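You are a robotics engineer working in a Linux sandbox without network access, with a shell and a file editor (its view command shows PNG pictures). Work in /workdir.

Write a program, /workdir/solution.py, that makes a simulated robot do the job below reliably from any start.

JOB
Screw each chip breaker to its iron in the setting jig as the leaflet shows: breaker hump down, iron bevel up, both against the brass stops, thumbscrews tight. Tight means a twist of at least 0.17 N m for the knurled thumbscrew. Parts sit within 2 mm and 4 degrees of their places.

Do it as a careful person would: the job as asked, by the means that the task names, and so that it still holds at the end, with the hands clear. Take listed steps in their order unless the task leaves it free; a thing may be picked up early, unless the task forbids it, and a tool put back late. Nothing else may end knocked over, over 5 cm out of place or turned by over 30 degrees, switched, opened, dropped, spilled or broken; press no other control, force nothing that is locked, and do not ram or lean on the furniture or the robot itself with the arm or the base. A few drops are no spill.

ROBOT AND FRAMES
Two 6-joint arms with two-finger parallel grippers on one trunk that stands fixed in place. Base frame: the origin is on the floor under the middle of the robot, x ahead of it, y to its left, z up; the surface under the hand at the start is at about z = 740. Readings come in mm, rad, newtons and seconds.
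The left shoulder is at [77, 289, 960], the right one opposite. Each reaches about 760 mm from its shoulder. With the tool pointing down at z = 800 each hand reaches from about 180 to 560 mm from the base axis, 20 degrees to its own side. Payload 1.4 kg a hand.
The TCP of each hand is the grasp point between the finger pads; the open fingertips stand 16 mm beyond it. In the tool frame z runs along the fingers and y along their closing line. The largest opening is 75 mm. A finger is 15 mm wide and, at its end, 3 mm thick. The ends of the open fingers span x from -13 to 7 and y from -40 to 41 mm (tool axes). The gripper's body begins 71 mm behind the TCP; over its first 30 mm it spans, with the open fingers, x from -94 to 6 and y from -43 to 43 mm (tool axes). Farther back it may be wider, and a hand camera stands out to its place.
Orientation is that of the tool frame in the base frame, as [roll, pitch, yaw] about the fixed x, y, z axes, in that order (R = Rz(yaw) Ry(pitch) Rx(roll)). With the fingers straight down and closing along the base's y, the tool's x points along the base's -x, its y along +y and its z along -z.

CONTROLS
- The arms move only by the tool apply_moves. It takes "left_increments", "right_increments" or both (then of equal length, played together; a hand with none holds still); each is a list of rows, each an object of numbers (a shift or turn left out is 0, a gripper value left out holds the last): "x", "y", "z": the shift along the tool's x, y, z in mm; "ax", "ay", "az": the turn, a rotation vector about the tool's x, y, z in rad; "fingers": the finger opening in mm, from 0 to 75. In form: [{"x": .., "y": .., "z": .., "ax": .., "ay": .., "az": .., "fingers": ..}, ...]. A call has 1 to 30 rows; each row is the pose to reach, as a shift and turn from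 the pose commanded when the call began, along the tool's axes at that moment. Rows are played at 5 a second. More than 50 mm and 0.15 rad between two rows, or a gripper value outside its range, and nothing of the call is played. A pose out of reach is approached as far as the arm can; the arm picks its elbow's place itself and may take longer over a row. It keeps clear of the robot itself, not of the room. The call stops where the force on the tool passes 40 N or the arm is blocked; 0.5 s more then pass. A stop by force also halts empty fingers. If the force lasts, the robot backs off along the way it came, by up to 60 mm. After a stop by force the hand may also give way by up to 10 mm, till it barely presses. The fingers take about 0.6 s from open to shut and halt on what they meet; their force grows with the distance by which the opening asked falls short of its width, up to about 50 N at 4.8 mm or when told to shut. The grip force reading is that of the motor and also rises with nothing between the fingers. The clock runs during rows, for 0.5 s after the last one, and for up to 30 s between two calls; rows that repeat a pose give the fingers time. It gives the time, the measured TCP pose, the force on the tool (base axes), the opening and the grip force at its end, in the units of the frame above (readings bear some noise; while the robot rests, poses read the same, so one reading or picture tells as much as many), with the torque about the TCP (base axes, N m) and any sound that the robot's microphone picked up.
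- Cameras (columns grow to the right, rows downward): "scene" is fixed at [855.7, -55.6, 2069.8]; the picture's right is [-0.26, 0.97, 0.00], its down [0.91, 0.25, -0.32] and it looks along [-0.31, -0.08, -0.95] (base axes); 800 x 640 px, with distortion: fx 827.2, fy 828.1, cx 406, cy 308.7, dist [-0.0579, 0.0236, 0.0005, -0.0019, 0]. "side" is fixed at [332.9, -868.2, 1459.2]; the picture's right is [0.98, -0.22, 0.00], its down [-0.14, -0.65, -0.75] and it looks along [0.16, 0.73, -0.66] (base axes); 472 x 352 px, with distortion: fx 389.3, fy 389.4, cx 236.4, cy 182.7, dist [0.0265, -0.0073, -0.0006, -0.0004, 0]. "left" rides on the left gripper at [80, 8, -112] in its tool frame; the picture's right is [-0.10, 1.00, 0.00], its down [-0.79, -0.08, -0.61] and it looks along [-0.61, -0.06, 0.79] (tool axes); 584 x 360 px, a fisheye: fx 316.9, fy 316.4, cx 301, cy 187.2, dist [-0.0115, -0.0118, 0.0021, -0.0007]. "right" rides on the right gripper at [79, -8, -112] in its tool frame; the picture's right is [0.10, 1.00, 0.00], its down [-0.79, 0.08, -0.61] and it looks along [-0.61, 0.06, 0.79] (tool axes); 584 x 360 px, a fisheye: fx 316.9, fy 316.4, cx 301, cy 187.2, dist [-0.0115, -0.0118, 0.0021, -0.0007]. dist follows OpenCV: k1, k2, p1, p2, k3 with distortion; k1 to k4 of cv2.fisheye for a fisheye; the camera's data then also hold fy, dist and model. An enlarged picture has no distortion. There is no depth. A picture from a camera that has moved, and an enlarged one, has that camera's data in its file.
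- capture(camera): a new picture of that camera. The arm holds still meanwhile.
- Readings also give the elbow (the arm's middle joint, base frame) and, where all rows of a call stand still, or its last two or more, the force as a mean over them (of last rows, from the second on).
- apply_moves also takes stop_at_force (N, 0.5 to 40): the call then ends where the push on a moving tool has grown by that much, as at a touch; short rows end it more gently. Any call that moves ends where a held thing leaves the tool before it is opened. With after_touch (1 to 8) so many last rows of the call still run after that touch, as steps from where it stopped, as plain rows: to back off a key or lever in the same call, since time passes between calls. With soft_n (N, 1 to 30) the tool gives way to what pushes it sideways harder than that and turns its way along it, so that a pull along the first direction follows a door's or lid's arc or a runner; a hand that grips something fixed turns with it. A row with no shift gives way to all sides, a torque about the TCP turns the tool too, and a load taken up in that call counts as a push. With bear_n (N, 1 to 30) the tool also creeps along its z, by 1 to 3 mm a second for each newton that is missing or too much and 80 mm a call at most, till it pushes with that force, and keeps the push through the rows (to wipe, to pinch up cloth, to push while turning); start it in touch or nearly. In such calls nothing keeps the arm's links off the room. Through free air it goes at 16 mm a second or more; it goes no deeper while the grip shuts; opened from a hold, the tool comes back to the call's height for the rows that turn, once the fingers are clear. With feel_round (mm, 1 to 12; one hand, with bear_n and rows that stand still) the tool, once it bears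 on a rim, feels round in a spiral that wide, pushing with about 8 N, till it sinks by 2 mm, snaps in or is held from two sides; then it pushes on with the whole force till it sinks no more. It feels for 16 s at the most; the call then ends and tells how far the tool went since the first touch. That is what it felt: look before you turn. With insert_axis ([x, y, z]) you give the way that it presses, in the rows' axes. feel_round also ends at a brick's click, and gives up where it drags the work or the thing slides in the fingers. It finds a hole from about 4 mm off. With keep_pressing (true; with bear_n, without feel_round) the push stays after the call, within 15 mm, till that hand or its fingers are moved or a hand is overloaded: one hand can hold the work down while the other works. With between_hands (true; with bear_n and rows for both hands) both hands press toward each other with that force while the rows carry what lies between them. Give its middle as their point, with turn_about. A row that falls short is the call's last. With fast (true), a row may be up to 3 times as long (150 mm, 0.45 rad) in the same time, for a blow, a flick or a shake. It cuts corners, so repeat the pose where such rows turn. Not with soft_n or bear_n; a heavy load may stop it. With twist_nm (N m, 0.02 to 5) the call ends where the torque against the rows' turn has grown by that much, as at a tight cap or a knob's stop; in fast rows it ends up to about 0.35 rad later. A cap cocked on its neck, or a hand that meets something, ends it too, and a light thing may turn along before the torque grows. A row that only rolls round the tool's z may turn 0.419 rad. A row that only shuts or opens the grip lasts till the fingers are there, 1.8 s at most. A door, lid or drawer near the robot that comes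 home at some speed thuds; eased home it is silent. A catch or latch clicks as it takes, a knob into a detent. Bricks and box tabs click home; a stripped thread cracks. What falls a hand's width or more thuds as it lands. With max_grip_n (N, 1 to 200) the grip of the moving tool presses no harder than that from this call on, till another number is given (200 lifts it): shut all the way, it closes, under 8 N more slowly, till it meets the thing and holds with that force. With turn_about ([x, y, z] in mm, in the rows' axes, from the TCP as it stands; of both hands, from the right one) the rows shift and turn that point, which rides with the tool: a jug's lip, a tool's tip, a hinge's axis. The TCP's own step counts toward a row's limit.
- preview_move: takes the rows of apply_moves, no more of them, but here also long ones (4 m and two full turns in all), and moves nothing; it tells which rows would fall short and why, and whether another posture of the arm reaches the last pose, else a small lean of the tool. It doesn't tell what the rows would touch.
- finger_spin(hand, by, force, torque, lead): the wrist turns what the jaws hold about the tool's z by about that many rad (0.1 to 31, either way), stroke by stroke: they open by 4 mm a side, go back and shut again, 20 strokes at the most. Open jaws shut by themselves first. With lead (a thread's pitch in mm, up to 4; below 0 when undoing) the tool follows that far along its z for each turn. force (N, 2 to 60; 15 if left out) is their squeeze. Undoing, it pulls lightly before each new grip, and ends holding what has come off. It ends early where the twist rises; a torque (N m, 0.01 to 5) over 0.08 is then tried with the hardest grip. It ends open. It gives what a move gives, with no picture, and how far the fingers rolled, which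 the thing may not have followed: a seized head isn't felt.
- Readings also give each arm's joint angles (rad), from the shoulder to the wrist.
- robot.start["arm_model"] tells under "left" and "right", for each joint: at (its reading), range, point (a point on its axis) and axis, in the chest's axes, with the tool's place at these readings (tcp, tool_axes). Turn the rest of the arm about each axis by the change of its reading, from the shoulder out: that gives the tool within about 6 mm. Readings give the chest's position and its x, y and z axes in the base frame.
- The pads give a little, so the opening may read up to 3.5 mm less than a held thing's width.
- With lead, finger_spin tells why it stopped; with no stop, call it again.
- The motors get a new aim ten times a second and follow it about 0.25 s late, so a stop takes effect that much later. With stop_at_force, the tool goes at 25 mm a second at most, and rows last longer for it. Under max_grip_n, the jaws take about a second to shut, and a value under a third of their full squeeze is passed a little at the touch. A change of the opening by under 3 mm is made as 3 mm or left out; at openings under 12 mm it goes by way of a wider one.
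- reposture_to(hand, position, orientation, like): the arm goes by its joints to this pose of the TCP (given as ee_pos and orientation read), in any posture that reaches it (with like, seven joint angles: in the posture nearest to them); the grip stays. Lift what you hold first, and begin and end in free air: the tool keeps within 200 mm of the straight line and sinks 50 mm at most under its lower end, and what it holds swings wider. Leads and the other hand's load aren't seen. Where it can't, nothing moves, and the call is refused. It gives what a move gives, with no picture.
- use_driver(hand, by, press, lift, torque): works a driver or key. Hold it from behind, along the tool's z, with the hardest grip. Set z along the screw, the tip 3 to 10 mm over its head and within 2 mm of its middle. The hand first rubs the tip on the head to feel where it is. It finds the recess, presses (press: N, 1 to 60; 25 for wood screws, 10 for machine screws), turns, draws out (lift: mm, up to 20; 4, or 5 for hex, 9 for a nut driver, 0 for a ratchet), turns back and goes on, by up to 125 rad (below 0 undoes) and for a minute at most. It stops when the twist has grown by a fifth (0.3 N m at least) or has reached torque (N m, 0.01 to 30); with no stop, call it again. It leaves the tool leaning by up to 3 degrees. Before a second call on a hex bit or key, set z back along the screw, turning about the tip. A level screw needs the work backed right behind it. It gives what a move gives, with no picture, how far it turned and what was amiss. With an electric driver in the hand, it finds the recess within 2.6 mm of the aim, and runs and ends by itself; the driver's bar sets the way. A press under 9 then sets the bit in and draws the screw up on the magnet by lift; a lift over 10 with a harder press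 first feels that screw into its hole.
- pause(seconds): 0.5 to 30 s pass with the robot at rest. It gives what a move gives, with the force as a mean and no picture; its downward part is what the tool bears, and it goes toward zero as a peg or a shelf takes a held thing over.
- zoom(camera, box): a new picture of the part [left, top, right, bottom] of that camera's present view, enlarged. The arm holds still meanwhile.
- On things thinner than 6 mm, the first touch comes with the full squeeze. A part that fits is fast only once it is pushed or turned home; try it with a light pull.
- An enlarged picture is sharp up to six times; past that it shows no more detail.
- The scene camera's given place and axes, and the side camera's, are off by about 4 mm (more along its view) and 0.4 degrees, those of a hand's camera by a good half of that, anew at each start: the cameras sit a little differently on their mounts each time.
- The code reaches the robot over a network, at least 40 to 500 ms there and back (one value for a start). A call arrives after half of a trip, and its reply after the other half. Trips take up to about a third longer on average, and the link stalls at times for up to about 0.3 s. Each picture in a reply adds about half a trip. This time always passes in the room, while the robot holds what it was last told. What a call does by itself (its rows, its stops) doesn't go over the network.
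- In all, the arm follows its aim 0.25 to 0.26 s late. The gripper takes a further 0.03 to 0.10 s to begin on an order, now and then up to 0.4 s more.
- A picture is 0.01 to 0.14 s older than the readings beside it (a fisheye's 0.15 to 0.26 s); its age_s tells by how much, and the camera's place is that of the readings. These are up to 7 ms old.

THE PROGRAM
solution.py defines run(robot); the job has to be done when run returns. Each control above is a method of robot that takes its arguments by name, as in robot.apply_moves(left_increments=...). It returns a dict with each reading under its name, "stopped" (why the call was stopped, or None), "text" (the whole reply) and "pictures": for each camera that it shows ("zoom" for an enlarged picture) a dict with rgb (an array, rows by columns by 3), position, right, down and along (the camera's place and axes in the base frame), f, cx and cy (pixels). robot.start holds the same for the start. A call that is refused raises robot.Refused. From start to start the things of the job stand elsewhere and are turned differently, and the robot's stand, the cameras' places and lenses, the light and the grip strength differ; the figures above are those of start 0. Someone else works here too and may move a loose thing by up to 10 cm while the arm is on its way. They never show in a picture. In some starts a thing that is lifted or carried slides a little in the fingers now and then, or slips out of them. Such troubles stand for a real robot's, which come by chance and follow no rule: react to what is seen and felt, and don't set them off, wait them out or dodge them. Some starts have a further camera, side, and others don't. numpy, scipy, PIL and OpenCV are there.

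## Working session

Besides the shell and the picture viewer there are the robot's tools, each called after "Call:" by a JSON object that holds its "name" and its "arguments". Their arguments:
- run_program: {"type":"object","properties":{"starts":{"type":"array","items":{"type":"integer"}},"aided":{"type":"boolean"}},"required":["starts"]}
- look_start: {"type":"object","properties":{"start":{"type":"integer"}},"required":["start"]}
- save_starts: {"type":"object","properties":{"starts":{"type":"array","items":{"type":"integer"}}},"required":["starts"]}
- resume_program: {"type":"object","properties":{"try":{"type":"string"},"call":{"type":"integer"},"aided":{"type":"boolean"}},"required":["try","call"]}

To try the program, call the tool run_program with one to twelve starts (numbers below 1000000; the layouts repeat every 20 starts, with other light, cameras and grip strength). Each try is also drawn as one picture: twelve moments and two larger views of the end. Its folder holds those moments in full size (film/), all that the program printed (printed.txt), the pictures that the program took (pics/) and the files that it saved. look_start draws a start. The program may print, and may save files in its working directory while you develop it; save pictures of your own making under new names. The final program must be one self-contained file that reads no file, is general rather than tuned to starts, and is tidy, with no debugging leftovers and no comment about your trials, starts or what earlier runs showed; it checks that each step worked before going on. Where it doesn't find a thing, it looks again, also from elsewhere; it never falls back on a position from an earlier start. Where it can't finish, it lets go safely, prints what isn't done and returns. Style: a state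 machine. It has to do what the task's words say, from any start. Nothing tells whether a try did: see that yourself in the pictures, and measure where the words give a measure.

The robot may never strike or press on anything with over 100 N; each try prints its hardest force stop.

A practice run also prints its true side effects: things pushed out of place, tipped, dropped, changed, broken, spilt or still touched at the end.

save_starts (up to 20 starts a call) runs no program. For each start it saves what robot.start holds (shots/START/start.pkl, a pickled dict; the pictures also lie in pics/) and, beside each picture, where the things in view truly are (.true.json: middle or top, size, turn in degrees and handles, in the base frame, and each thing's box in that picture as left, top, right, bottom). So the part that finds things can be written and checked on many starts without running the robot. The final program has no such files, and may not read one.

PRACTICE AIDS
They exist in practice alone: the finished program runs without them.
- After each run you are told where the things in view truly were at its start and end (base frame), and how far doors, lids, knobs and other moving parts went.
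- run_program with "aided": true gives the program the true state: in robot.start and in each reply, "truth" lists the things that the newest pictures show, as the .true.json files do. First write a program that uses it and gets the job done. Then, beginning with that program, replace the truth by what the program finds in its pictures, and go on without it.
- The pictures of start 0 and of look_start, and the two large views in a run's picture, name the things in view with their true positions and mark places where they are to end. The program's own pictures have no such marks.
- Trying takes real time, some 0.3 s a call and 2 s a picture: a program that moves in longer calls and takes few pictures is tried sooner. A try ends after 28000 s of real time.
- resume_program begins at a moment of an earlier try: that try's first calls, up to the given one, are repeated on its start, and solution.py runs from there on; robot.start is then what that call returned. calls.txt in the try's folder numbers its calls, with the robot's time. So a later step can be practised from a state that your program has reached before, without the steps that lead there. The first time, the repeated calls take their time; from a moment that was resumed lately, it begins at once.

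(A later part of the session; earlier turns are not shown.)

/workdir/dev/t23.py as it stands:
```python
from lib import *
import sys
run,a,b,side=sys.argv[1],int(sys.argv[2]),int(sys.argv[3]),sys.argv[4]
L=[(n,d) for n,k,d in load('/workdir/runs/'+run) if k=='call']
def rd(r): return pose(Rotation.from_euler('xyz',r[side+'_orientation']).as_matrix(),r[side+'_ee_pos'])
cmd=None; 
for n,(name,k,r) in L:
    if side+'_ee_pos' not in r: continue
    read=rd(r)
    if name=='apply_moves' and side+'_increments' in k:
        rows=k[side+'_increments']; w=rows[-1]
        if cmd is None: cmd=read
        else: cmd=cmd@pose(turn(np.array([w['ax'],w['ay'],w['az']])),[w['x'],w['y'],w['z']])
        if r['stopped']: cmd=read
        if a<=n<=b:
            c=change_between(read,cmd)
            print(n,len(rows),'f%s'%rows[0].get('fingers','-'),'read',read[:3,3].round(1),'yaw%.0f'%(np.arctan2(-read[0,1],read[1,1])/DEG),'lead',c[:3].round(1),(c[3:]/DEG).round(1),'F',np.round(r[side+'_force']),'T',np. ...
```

View /workdir/v/s.png

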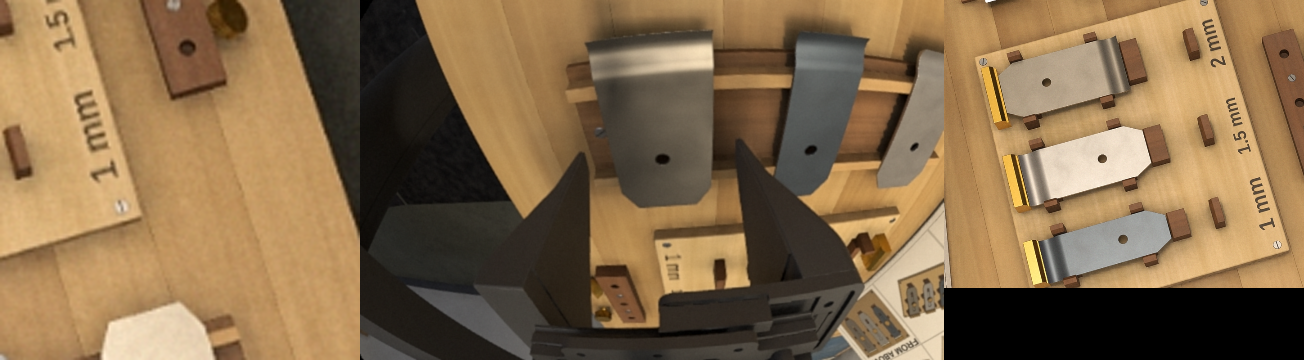

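```bash
cd /workdir/dev; grep -h STOPPED ../runs/051*/log.txt | cut -c1-100; W=150 ./lg 051_start160 255 292 | grep -v "measure\|CARRY"; python3 t23.py 051_start160 281 286 right; python3 t23.py 051_start166 824 832 right; W=150 ./lg 051_start177 52 75| grep -v "PRINT"; W=150 ./lg 051_start177 300 333 | grep -v "PRINT"
```

```text
[284 478] STOPPED stopped in row 2 (right hand): the force on the tool passed its limit at 40 N (the
[44 71] STOPPED stopped in row 5 (right hand): the held thing left the tool; the commanded pose is n
[513 911] STOPPED stopped in row 4 (right hand): the held thing left the tool; the commanded pose is
[831 1384] STOPPED stopped in row 8 (right hand): the force on the tool passed its limit at 40 N (th
[115 190] STOPPED stopped in row 6 (left hand): the held thing left the tool; the commanded pose is 
[60 111] STOPPED stopped in row 16 (left hand): the force on the tool passed its limit at 40 N (the 
[257 411]   sighting medium I near (-85.0 0.2 29.5 y0.2 t0.0@-17) r0.87 true(-84 0 28 y0 t0 top29)
[257 411] APPROACH narrow I r c5.8 (-26 -265 26 yaw-90 lean20 cant0) -> (-75.0 -235.0 19.0 y90.0 t0.0@0) grasp
[262 423]   sighting narrow I near (-22.8 -269.7 19.0 y89.6 t0.2@-92) r0.98 true(-25 -270 17 y90 t0 top19)
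[262 423] APPROACH narrow I r c6.4 (-22 -270 37 yaw-0 lean20 cant0) -> (-67.8 -269.7 19.0 y89.6 t0.2@-92) drag
[265 434]   sighting narrow I near (-25.7 -269.6 19.0 y90.1 t0.0@168) r0.87 true(-25 -270 17 y90 t0 top19)
[265 434] APPROACH narrow I r c6.1 (-26 -266 27 yaw90 lean-10 cant-0) -> (-75.0 -235.0 19.0 y90.0 t0.0@0) grasp
[270 447]   sighting narrow I near (-18.1 -270.0 18.9 y89.9 t0.1@96) r0.96 true(-25 -270 17 y90 t0 top19)
[270 447] APPROACH narrow I r c6.4 (-17 -270 37 yaw-0 lean20 cant0) -> (-63.1 -270.0 18.9 y89.9 t0.1@96) drag
[275 460]   sighting narrow I near (-25.6 -269.6 18.9 y90.1 t0.0@-64) r0.91 true(-25 -270 17 y90 t0 top19)
[275 460] APPROACH narrow I r c6.2 (-26 -263 26 yaw-90 lean28 cant-0) -> (-75.0 -235.0 19.0 y90.0 t0.0@0) grasp
[278 472]   sighting narrow I near (-26.2 -269.8 18.9 y89.8 t0.1@-80) r1.00 true(-25 -270 17 y90 t0 top19)
[278 472] GRASP narrow I r c6.2 (-26 -263 26 yaw-90 lean28 cant-0) -> (-75.0 -235.0 19.0 y90.0 t0.0@0) grasp
[281 474]   sighting narrow I near (-22.5 -269.6 19.0 y89.6 t0.2@-92) r0.96 true(-25 -270 17 y90 t0 top19)
[284 478] STOPPED stopped in row 2 (right hand): the force on the tool passed its limit at 40 N (the reading
[288 483]   grip 40.3
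282 2 f- read [ 613.6 -395.3  788.1] yaw-88 lead [-7.   1.3 -4.8] [0.2 1.7 0.2] F [-8.  1.  1.] T [-0.05  0.02  0.  ] 
283 2 f- read [ 602.3 -394.   780.2] yaw-88 lead [1.6 0.4 1.3] [-0.2 -0.5  0.4] F [-40.   3.  -1.] T [-0.07 -0.04 -0.01] 
284 2 f- read [ 603.5 -393.4  782.5] yaw-88 lead [0. 0. 0.] [0. 0. 0.] F [-1. -1.  2.] T [0.01 0.01 0.01] S
285 6 f- read [ 608.3 -394.7  770.4] yaw-88 lead [ 0.8 -0.1  0.7] [-0.  -0.1  0.1] F [ 8. -1.  4.] T [ 0.06  0.26 -0.04] 
286 2 f- read [ 609.4 -394.9  770. ] yaw-88 lead [0.2 0.1 1.5] [ 0.1 -0.2  0.1] F [-10.   1.   2.] T [ 0.02 -0.03 -0.04] 
826 2 f- read [ 498.  -213.2  791.5] yaw36 lead [ 0.5 -0.7 -1.5] [-0.3 -0.4 -0.2] F [-2. -1.  1.] T [ 0.03  0.01 -0.05] 
827 2 f- read [ 498.8 -214.3  792. ] yaw36 lead [ 0.1 -0.2 -1.9] [-0.3 -0.5 -0.1] F [-3. -0.  1.] T [ 0.03 -0.01 -0.03] 
828 4 f25.0 read [ 499.1 -214.1  791.9] yaw36 lead [-0.2 -0.4 -1.8] [-0.3 -0.4 -0.1] F [-0.  0.  1.] T [ 0.03 -0.01 -0.02] 
829 4 f- read [ 498.3 -213.8  786.9] yaw36 lead [  0.6  -0.7 -11.8] [-0.2 -0.4 -0.1] F [-2. -1. 19.] T [-0.12  0.18  0.02] 
830 4 f0.0 read [ 498.7 -214.1  787.2] yaw36 lead [  0.2  -0.4 -12.1] [-0.1 -0.3 -0.2] F [-1. -1. 20.] T [-0.01  0.2   0.07] 
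831 8 f- read [ 498.2 -214.7  789.7] yaw-3 lead [0. 0. 0.] [0. 0. 0.] F [4. 2. 5.] T [-0.17  0.18  0.02] S
832 4 f36.0 read [ 498.  -216.1  789.6] yaw-2 lead [0.2 1.4 0.1] [ 0.2 -0.  -0.1] F [ 0. -1.  4.] T [0.03 0.06 0.01] 
[56 103]   measure narrow B (-58.8 77.9 39.7 y-0.2 t0.3@162) r0.95 d [ 0.1 -0.  -0. ] [ 0.1 -0.1 -0.1] true(-59 78 37 y360 t1 top41)
[56 103] SET_DOWN
[60 111] STOPPED stopped in row 16 (left hand): the force on the tool passed its limit at 40 N (the reading
[60 111] TROUBLE set_down the left arm didn't get there: stopped in row 16 (left hand): the force on the tool passed its limit at 40 N (the readings a
[60 111] RECOVER
[62 115] SEARCH
[65 123]   sighting narrow B near (-60.9 81.4 32.1 y-0.1 t14.4@92) r0.82 true(-60 80 24 y0 t0 top26)
[65 123] APPROACH narrow B l c2.3 (-69 83 38 yaw-0 lean34 cant-14) -> (-59.4 80.0 26.5 y0.0 t0.0@0) grasp
[69 134]   sighting narrow B near (-60.4 80.4 26.5 y-0.1 t0.0@-172) r0.96 true(-60 80 24 y0 t0 top26)
[69 134] APPROACH wide B l c4.3 (-205 240 26 yaw90 lean20 cant0) -> (-150.0 80.0 37.1 y0.0 t0.0@0) grasp
[73 143]   sighting wide B near (-204.9 239.6 19.1 y90.0 t0.1@96) r0.94 true(-205 240 16 y90 t0 top18)
[73 143] GRASP wide B l c4.3 (-205 239 26 yaw90 lean20 cant-0) -> (-150.0 80.0 37.1 y0.0 t0.0@0) grasp
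[300 522]   sighting narrow I near (-25.8 -269.6 19.0 y90.2 t0.0@123) r0.85 true(-25 -270 17 y90 t0 top19)
[300 522] DRAG narrow I r c8.5 (-39 -270 37 yaw0 lean28 cant-0) -> (-130.4 -269.5 19.0 y90.0 t0.0@-102) drag
[303 526]   sighting narrow I near (-25.6 -269.6 19.0 y90.3 t0.0@32) r0.84 true(-25 -270 17 y90 t0 top19)
[311 546]   sighting narrow I near (-126.9 -269.3 19.1 y91.5 t0.0@87) r0.02 true(-77 -274 17 y79 t0 top19)
[311 546]   sighting narrow I any False r0.00 
[311 546] TROUBLE drag the narrow iron didn't follow the fingers
[311 546] RECOVER
[313 550] SEARCH
[316 556]   sighting narrow I near (-129.9 -271.9 19.0 y90.2 t0.0@-90) r0.07 true(-77 -274 17 y79 t0 top19)
[316 556]   sighting narrow I any (-77.4 -273.7 19.0 y78.7 t0.0@-147) r1.00 true(-77 -274 17 y79 t0 top19)
[316 556] APPROACH narrow I r c8.3 (-76 -273 37 yaw15 lean20 cant0) -> (-107.4 -273.7 19.0 y78.7 t0.0@-147) drag
[319 567]   sighting narrow I near (-77.6 -273.9 18.9 y78.6 t0.2@110) r0.90 true(-77 -274 17 y79 t0 top19)
[319 567] DRAG narrow I r c8.3 (-77 -274 37 yaw15 lean20 cant-0) -> (-107.4 -273.7 19.0 y78.7 t0.0@-147) drag
[322 571]   sighting narrow I near (-77.5 -273.9 18.9 y78.6 t0.2@110) r0.86 true(-77 -274 17 y79 t0 top19)
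[329 585]   sighting narrow I near (-98.8 -274.2 19.0 y84.1 t0.3@96) r0.82 true(-98 -274 17 y85 t0 top19)
[329 585] APPROACH narrow I r c7.7 (-99 -275 27 yaw-96 lean0 cant0) -> (-150.0 -235.0 19.0 y90.0 t0.0@0) grasp
[332 596]   sighting narrow I near (-98.9 -274.2 19.0 y84.4 t0.0@-93) r1.00 true(-98 -274 17 y85 t0 top19)
[332 596] GRASP narrow I r c7.7 (-99 -275 27 yaw-96 lean-0 cant-0) -> (-150.0 -235.0 19.0 y90.0 t0.0@0) grasp
```

```bash
cd /workdir; wc -l src/*.py; cat src/c_things.py
```

```text
   329 src/a_geometry.py
   318 src/b_vision.py
   372 src/c_things.py
   283 src/d_arm.py
   286 src/e_bench.py
   454 src/f_job.py
  2042 total

# ---------------------------------------------------------------------- plates and screws

Sighting = namedtuple("Sighting", "place rating")
FAINT, FOUND, PLAIN = 0.45, 0.62, 0.78
LOOSE = spread_of(1.5, 1.5, 1.5, 1.5)


def chosen(edges, keep):
    return Edges(*(each[keep] for each in edges))


def rim(corners, step=2.0):
    """Edge points along a level line of corners that has its thing on the left."""
    parts = []
    for start, end in zip(corners[:-1], corners[1:]):
        points = spaced(np.array(start, float), np.array(end, float), step, 1.0)
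        along = np.tile(unit(np.subtract(end, start)), (len(points), 1))
        parts.append(Edges(points, along, np.cross(Z, along)))
    return joined(parts)


def arc(middle, radius, first=0.0, last=2 * np.pi, step=1.5):
    """Edge points on a level circle, rising outward."""
    angles = np.linspace(first, last, int((last - first) * radius / step) + 2)[1:-1]
    outward = np.stack([np.cos(angles), np.sin(angles), 0 * angles], -1)
    return Edges(middle + radius * outward, np.cross(Z, outward), outward)


def gripping(yaw, lean, depth):
    """The hand with the middle of its fingertips so far past the origin."""
    return pose(hand_axes(yaw, lean)) @ shift(x=-1.0, z=depth - FINGERTIP)


class Thing:
    """A loose part of the job. Its place is None while it isn't known.

    Its holds are places of the hand in its own frame, a row for each way to hold it.
    """

    place, last_place, seated, idle = None, None, False, False

    def lose(self):
        if self.place is not None:
            self.place, self.last_place = None, self.place

    def picked_up(self):
        self.seated = self.idle = False

    def visible(self, view, place, edges):
        points, rising = carry(place, edges.points), edges.rising @ place[:3, :3].T
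        points = points + 0.4 * unit(view.place[:3, 3] - points)
        return chosen(edges, view.shows(points, [self]) & view.clear(points - 1.5 * rising, [self]))

    def fit(self, view, start, spread):
        def sights_at(change):
            return [Sight(view, channel, self.visible(view, moved(start, change), edges),
                          lambda each: inverse(view.place) @ moved(start, each))
                    for channel, edges in self.outlines(view, moved(start, change))]

        return search_edges(sights_at, spread)

    def measure(self, view, start, spread):
        """The thing's place by its edges, where the start is known to within a spread."""
        fit = self.fit(view, start, spread + LOOSE)
        ray = np.r_[start[:3, 3] - view.place[:3, 3], 0, 0, 0] * self.SIZE_DOUBT
        noise = (np.linalg.inv(fit.information / 9 + np.linalg.inv(100 * LOOSE))
                 + np.outer(ray, ray) + spread_of(0.3, 0.3, 0.3, 0.3))
        weights = np.linalg.solve(spread + noise, fit.change)
        change = spread @ weights if fit.change @ weights < 25 else fit.change
        return Sighting(moved(start, change), fit.share * min(1, fit.matched / 30))


class Plate(Thing):
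    """A breaker or an iron. Its frame lies in the middle of its top face, x toward its edge."""

    THICKNESS, HOLE_BACK, SIZE_DOUBT, GRIP_FORCE, SURE_IN_HAND = 3.0, 75.0, 0.005, 200, PLAIN

    def __init__(self, bay, is_iron):
        self.bay, self.is_iron, self.width, self.opening = bay, is_iron, bay.width, bay.width + 14
        self.name = f"{bay.name} {'iron' if is_iron else 'chip breaker'}"
        self.front, half = (bay.iron_length if is_iron else 118.0) / 2, bay.width / 2
        front, (taper, inset) = self.front, (24, 10) if is_iron else (16, 8)
        side = [(-front, half - inset), (taper - front, half), (front, half)]
        self.body = Body([prism(side + [(x, -y) for x, y in side[::-1]], 2, -self.THICKNESS, 0)])
        self.corners = self.body.prisms[0].corners
        self.seat = shift(bay.setback * is_iron - front - 0.4, bay.y,
                          BAR_TOP + self.THICKNESS * (1 + is_iron))

        flat = side[:2] + [(front - (6 if is_iron else 20), half)]
        rims = [rim([(x, y, 0) for x, y in flat[::-1]] + [(x, -y, 0) for x, y in flat])]
        if is_iron:
            back, mouth, gap = 36.25 - front, front - 34.0, 5.25
            rims += [arc((back, 0, 0), gap, np.pi / 2, 3 * np.pi / 2),
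                     arc((mouth, 0, 0), 8.0, -2.3, 2.3),
                     rim([(back, gap, 0), (mouth - 6, gap, 0)]),
                     rim([(mouth - 6, -gap, 0), (back, -gap, 0)])]
        else:
            back, mouth, gap = front - self.HOLE_BACK, front - self.HOLE_BACK, 4.0
            rims.append(arc((back, 0, 0), gap))
        ends = ((front, -self.THICKNESS), (front - 6, 0)) if is_iron else ((front, 0),)
        self.rims = [joined(rims + [rim([(x, -half, z), (x, half, z)])]) for x, z in ends]

        def face(step):
            points = level_grid((-front, front), (-half, half), 0.0, step).reshape(-1, 3)
            x, y, _ = points.T
            slot = is_iron & (np.hypot(x - x.clip(back, mouth), y) < gap)
            return points[(self.body.room(points) < 0.1) & ~slot]

        self.skin, self.dots = face(0.7), face(2.9)

        along, yaw, lean, depth = grid_of(
            np.arange(-60, 61, 4), (0, np.pi), np.array([-20, -10, 0, 10, 20, 28, 35, 42]) * DEG,
            (8.0, 5.5, 2.7))
        keep = (abs(along) < front - 24) & ((depth > 3) | (abs(lean) < 0.2))
        depth = np.where(depth > 3, depth, depth - 6 * abs(np.sin(lean)))
        self.holds = (shift(along, 0, -depth) @ gripping(yaw, lean, 0))[keep, None]
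        self.hold_costs = ((along / 30) ** 2 + np.maximum(abs(along) - 44, 0) / 2 + 2 * (lean - 12 * DEG) ** 2
                           + np.interp(depth, (2.7, 5.5, 8), (7, 0.5, 0)))[keep]

    def outlines(self, view, place):
        eye = carry(inverse(place), view.place[:3, 3])
        bevel_hidden = self.is_iron and eye[2] < (self.front - 6 - eye[0]) / 2
        return [(view.steel, self.rims[int(bevel_hidden)])]

    def resting(self, place, ground):
        """Where the plate comes to lie when it is let down at a place."""
        level = pose(turn_about(Z, np.arctan2(place[1, 0], place[0, 0])), place[:3, 3] * (1, 1, 0))
        hump = np.maximum(3 - abs(self.dots[:, 0] - self.front + 10) / 3, 0) * (not self.is_iron)
        under = self.dots + np.outer(ground.at(carry(level, self.dots), -2) + hump, Z)
        planes = ConvexHull(np.r_[under, [-100 * Z]]).equations
        planes = planes[planes[:, 2] > 0.3]
        plane = planes[np.argmin(-planes[:, 3] / planes[:, 2])]
        return level @ pose(turn(np.cross(Z, plane[:3])), (self.THICKNESS - plane[3] / plane[2]) * Z)

    def guesses(self, view, ground):
        """Places where the view shows steel of about the plate's shape."""
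        step, height, middle = 2.0, 19.0, int(self.front / 2) + 7
        grid = level_grid((-450, 120), (-500, 500), height, step)
        points = grid.reshape(-1, 3)
        seen = view.frames(points) & (points[:, 0] > TABLE_EDGE_X) & (points[:, 0] < 60)
        below = [each for each in view.things if self.is_iron and each.seated and each.bay is self.bay]
        seen[seen] = view.clear(points[seen], [self, *below], beyond=True)
        steel = np.float32(np.clip(view.plan(view.steel, grid) / 15, -1, 1) * seen.reshape(len(grid), -1))
        inside = np.zeros((2 * middle + 1,) * 2, np.float32)
        inside[tuple(np.int32(np.round(self.skin[:, :2] / step + middle)).T)] = 1
        around = cv2.dilate(inside, np.ones((5, 5))) - inside
        pattern, found = inside / inside.sum() - around / around.sum(), []
        for degrees in range(0, 360, 3):
            turned = cv2.warpAffine(pattern, cv2.getRotationMatrix2D((middle, middle), degrees, 1),
                                    pattern.shape)
            _, score, _, (column, row) = cv2.minMaxLoc(cv2.matchTemplate(steel, turned, cv2.TM_CCORR))
            found.append((score, pose(turn_about(Z, degrees * DEG), grid[row + middle, column + middle])))
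        places, eye = [], view.place[:3, 3]
        for score, place in sorted(found, key=lambda each: -each[0]):
            if score > 0.8 and all(np.dot(apart(place, other), (1, 60)) > 25 for other in places):
                places.append(place)
        for place in places[:3]:
            ray = place[:3, 3] - eye
            rise = self.resting(place, ground)[2, 3] - height
            yield self.resting(pose(position=ray * rise / ray[2]) @ place, ground)

    def sighting(self, view, ground, near=None):
        """The best match of the lying plate in a view: near a place, or else anywhere."""
        guesses = self.guesses(view, ground) if near is None else [self.resting(near, ground)]
        best = Sighting(None, 0.0)
        for guess in guesses:
            place, rating = self.measure(view, guess, spread_of(3, 0.3, 0.3, 2))
            resting = self.resting(place, ground)
            rating -= max(0, abs(place[2, 3] - resting[2, 3]) - 4) / 15
            if rating > best.rating and not self.is_mistaken(view, resting):
                best = Sighting(place, rating)
        return best

    def is_mistaken(self, view, place):
        """Whether a plate of another width matches the view at a place plainly better."""
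        kin = [each for each in view.things if isinstance(each, Plate) and each.is_iron == self.is_iron]
        shares = {each: each.fit(view, place, spread_of(3, 0.3, 0.2, 2)).share for each in kin}
        return max(shares.values()) > max(shares[self] + 0.1, PLAIN)

    def lies_firmly(self, places, ground):
        """Lets level places down on the station; tells which are then borne all round."""
        points = carry(places, self.dots)
        tops = ground.at(points, 4).max(1)
        borne = abs(STATION_RELIEF.at(points) - tops[:, None]) < 0.3
        quarters = [(borne & (self.dots[:, :2] * signs > 7).all(1)).any(1)
                    for signs in product((1, -1), (1, -1))]
        places[:, 2, 3] = tops + self.THICKNESS
        return np.all(quarters, 0) & (points[..., 0].min(1) > TABLE_EDGE_X - 30)

    def rests(self, ground):
        """Raised places where the plate may be laid down for a new hold."""
        found = []
        for yaw in np.arange(8) * np.pi / 4:
            x, y = grid_of(np.arange(-270, -20, 15), np.arange(-280, 270, 15))
            places = shift(x, y) @ pose(turn_about(Z, yaw))
            for place in places[self.lies_firmly(places, ground) & (places[:, 2, 3] > JIG_TOP + 4)]:
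                if place[2, 3] < 40 and all(np.dot(apart(place, other), (1, 60)) > 40 for other in found):
                    found.append(place)
        return found


class Screw(Thing):
    """A thumbscrew. Its frame lies in the middle of its head, z pointing away from the shank."""

    RADIUS, HALF_HEAD, SHANK_RADIUS, TIP, GRIP_FORCE = 11.25, 5.0, 3.8, 12.3, 30
    PITCH, TURNS, TIGHT_HEIGHT, TIGHT_TWIST = 1.0, 3.0, 35.0, 0.24
    FEWEST_TURNS, MOST_TURNS, SURE_IN_HAND = 3.95, 4.8, 0.53
    STEADY_TILTS = np.array([0, 45, 90, 180]) * DEG
    name, width, opening = "thumbscrew", 2 * RADIUS, 35.0
    bay, turns, twists, tight = None, 0.0, (), False

    def __init__(self):
        def rings(radius, heights):
            return np.concatenate([arc(z * Z, radius, step=0.7).points for z in heights])

        ends = (self.HALF_HEAD, -self.HALF_HEAD)
        self.body = Body([prism(arc(0 * Z, self.RADIUS + 0.6, step=6).points[:, :2], 2, *ends[::-1]),
                          box(-4, 4, -4, 4, -self.TIP, -self.HALF_HEAD)])
        self.corners = np.r_[rings(self.RADIUS, ends)[::7], rings(self.SHANK_RADIUS, [-self.TIP])[::4]]
        self.skin = np.concatenate([rings(self.RADIUS, np.arange(-5, 5, 0.7)),
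                                    rings(self.SHANK_RADIUS, np.arange(-self.TIP, -5, 0.7))]
                                   + [rings(radius, ends) for radius in np.arange(0.5, 11, 0.7)])
        self.lines, self.parts = self.outline()
        lean, depth = grid_of(np.arange(-135, 180, 7.5) * DEG, (5.0, 3.0, 1.5))
        self.holds = gripping(np.arange(36) * 10 * DEG, lean[:, None], depth[:, None])
        self.hold_costs = np.interp(depth, (1.5, 3, 5), (1, 0.3, 0))

    def picked_up(self):
        super().picked_up()
        self.bay, self.turns, self.twists = None, 0.0, ()

    def turned(self, angle, twist):
        """Notes a stroke, and the twist that was read at its end."""
        self.turns += angle / (2 * np.pi)
        self.twists += (twist,)

    @property
    def stands_twist(self):
        """Whether, well past its seat, the last strokes met the twist asked for and some more.

        What the first strokes read is the friction of the arm's own joints.
        """
        return (self.turns > self.FEWEST_TURNS
                and np.median(self.twists[-3:]) - np.median(self.twists[:8]) > self.TIGHT_TWIST)

    @staticmethod
    def attitudes(*kinds):
        """Some ways for a screw to lie, each kind given as a tilt and its number of directions."""
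        return np.concatenate([turn_about(Z, np.arange(count) * 2 * np.pi / count)
                               @ turn_about(Y, degrees * DEG) for degrees, count in kinds])

    def resting_heights(self, places, ground):
        points = carry(places, self.corners)
        return places[..., 2, 3] + (ground.at(points, -3) - points[..., 2]).max(-1)

    def outline(self):
        """The lines seen of a screw from its +x side and above, each with the brass on its left."""
        def half(radius, z, first, count=14):
            angles = (first + np.linspace(0, 180, count + 1)) * DEG
            return np.stack([radius * np.cos(angles), radius * np.sin(angles), z + 0 * angles], -1)

        def flank(radius, top, bottom):
            arch = half(radius, bottom, -90, int(radius * 1.3))
            return np.r_[np.linspace(arch[0] + (top - bottom) * Z, arch[0], 4, endpoint=False), arch,
                         np.linspace(arch[-1], arch[-1] + (top - bottom) * Z, 5)[1:]]

        top, bottom = self.HALF_HEAD, 0.6 - self.HALF_HEAD
        lines = (half(self.RADIUS, top, 90), flank(self.RADIUS, top, bottom), half(self.RADIUS, top, -90),
                  flank(self.SHANK_RADIUS, bottom, -self.TIP))
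        return (np.concatenate([np.stack([line[:-1], line[1:]]) for line in lines], 1),
                np.concatenate([[index] * (len(line) - 1) for index, line in enumerate(lines)]))

    def evidence(self, portrait, places, width):
        """How well a portrait bears out each place: in mm of outline, and as a share of it."""
        middle, axis = places[:, :3, 3], places[:, :3, 2]
        sight = unit(portrait.eye - middle)
        rise = dot(axis, sight)[:, None]
        up, slant = axis * np.sign(rise), np.sqrt(np.maximum(1 - rise ** 2, 0))
        across = unit(np.cross(up, sight))
        crease, shank = self.parts == 2, self.parts == 3
        lines = self.lines[:, None] * np.where(shank, np.sign(rise), 1)[..., None]
        starts, ends = middle[:, None] + lines @ np.stack([np.cross(across, up), across, up], 1)
        brass, colour, length = portrait.steps(starts, ends, width)
        x, y, z = self.lines.mean(0).T
        on_head = shank & (np.hypot(x - (self.HALF_HEAD + z) * slant / (abs(rise) + 1e-6), y) < self.RADIUS)
        length *= ~(on_head & (rise > 0)) * np.where(crease, np.minimum(x * slant / 3, 1), 1)
        colour = colour / (colour + 12)
        seen = np.where(crease | on_head, colour, 0.75 * brass / (abs(brass) + 8) + 0.35 * colour)
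        return (length * (seen - 0.4)).sum(1), (length * seen).sum(1) / np.maximum(length.sum(1), 35)

    def best_place(self, portrait, places, spread, doubt):
        """Breeds places from the likeliest so far, by ever smaller changes drawn from a spread."""
        chance, root = np.random.default_rng(0), np.linalg.cholesky(spread)
        for step, width in enumerate((1.5, 1.0, 1.0, 0.6, 0.6, 0.45, 0.45, 0.45)):
            scores = self.evidence(portrait, places, width)[0] - doubt(places)
            best = places[np.argsort(-scores)[:25]]
            changes = 0.8 * 0.7 ** step * chance.normal(size=(250, 6)) @ root.T
            places = np.r_[best, moved(np.repeat(best, 10, 0), changes)]
        return Sighting(best[0], self.evidence(portrait, best[:1], 0.45)[1][0])

    def measure(self, view, start, spread):
        """The screw's place by its outline, where the start is known to within a spread."""
        def doubt(places):
            changes = change_between(start, places)
            return 0.5 * dot(changes @ np.linalg.inv(spread), changes)

        changes = np.random.default_rng(0).normal(size=(600, 6)) @ np.linalg.cholesky(spread).T
        return self.best_place(Portrait(view, start[:3, 3], self), moved(start, changes), spread, doubt)

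    def spots(self, view, ground):
        """Where patches of brass of about a screw's size lie that aren't accounted for."""
        mask = cv2.morphologyEx(np.uint8(blurred(view.brass, 1.0) > 22), cv2.MORPH_OPEN, np.ones((3, 3)))
        _, _, stats, middles = cv2.connectedComponentsWithStats(mask)
        eye = view.place[:3, 3]
        known = [each.place[:3, 3] for each in view.things
                 if isinstance(each, Screw) and each is not self and each.place is not None]
        for area, middle in zip(stats[1:, cv2.CC_STAT_AREA], middles[1:]):
            ray = view.ray(middle)
            line = eye + np.outer((np.arange(55.0, 3, -1) - eye[2]) / min(ray[2], -0.1), ray)
            spot = line[np.argmax(line[:, 2] <= ground.at(line, -3) + 12)]
            area = area * (np.linalg.norm(spot - eye) / view.lens["f"]) ** 2
            if (80 < area < 1400 and TABLE_EDGE_X < spot[0] < 60 and abs(spot[1]) < NEIGHBOURS_Y
                    and STATION.stuff[STATION.hit(eye, ray[None])[1][0]] != BRASS
                    and all(np.linalg.norm(line - each, axis=1).min() > 12 for each in known)):
                yield spot

    def sighting(self, view, ground, near, holes=()):
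        """The best match of the screw near a place: lying in any way, or standing in a hole."""
        on_flat = np.ptp(ground.at(near[:3, 3] + arc(0 * Z, self.RADIUS).points)) < 2

        def doubt(places):
            tilts = np.arccos(places[:, 2, 2].clip(-1, 1))
            odd = abs(tilts[:, None] - self.STEADY_TILTS).min(1) / (2.5 * DEG)
            afloat = places[:, 2, 3] - self.resting_heights(places, ground)
            return (1.5 if on_flat else 0.6) * np.log(1 + odd ** 2) + 1.5 * np.log(1 + afloat ** 2)

        portrait = Portrait(view, near[:3, 3], self)
        spots = near[:3, 3] + level_grid((-8, 9), (-8, 9), 0.0, 2.0).reshape(-1, 3) @ portrait.axes
        attitudes = np.r_[self.attitudes((0, 1), (22, 8), (45, 16), (90, 16), (180, 1)), near[None, :3, :3]]
        places = pose(attitudes[:, None], spots).reshape(-1, 4, 4)
        rays = places[:, :3, 3] - portrait.eye
        rise = self.resting_heights(places, ground) - places[:, 2, 3]
        places[:, :3, 3] += rays * (rise / rays[:, 2])[:, None]
        kinds = np.digitize(places[:, 2, 2], (0.8, 0.99))
        along = np.r_[3 * portrait.axes[2], 0, 0, 0]
        spread = spread_of(1.2, 1.0, 5, 10) + np.outer(along, along)
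        lying = [self.best_place(portrait, places[kinds == kind], spread, doubt) for kind in range(3)]
        standing = [self.measure(view, shift(z=-1.5) @ hole, spread_of(1, 1.5, 3, 1))
                    for hole in holes if apart(hole, near)[0] < 12]
        places = np.array([each.place for each in lying + standing])
        doubts = np.r_[doubt(places[:3]), [-1.0] * len(standing)]
        return (lying + standing)[np.argmax(self.evidence(portrait, places, 0.45)[0] - doubts)]

    @staticmethod
    def free_spots(ground):
        """A few spots, well apart, where the ground is level all round."""
        spots = level_grid((-300, -130), (-270, 181), 0.0, 10.0).reshape(-1, 3)
        spots[:, 2] = ground.at(spots)
        spots = spots[ground.at(spots, 28) - ground.at(spots, -28) < 1]
        wishes = np.array([(-270, 120, 0), (-270, -130, 0), (-190, 160, 0), (-190, -170, 0), (-150, -265, 0)])
        return spots[np.unique(np.linalg.norm(spots - wishes[:, None], axis=2).argmin(1))]

    def rests(self, ground):
        """Free places where the screw may be set down for a new hold; from 105 it drops on its rim."""
        found = [pose(position=hole + self.TIP * Z) for hole in HOLDER_HOLES
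                 if ground.at(hole, 25) < HOLDER_TOP + 1]
        for spot in self.free_spots(ground):
            places = pose(self.attitudes((0, 1), (45, 4), (90, 4), (105, 4)), spot)
            places[:, 2, 3] = self.resting_heights(places, ground)
            found += list(places)
        return found
```

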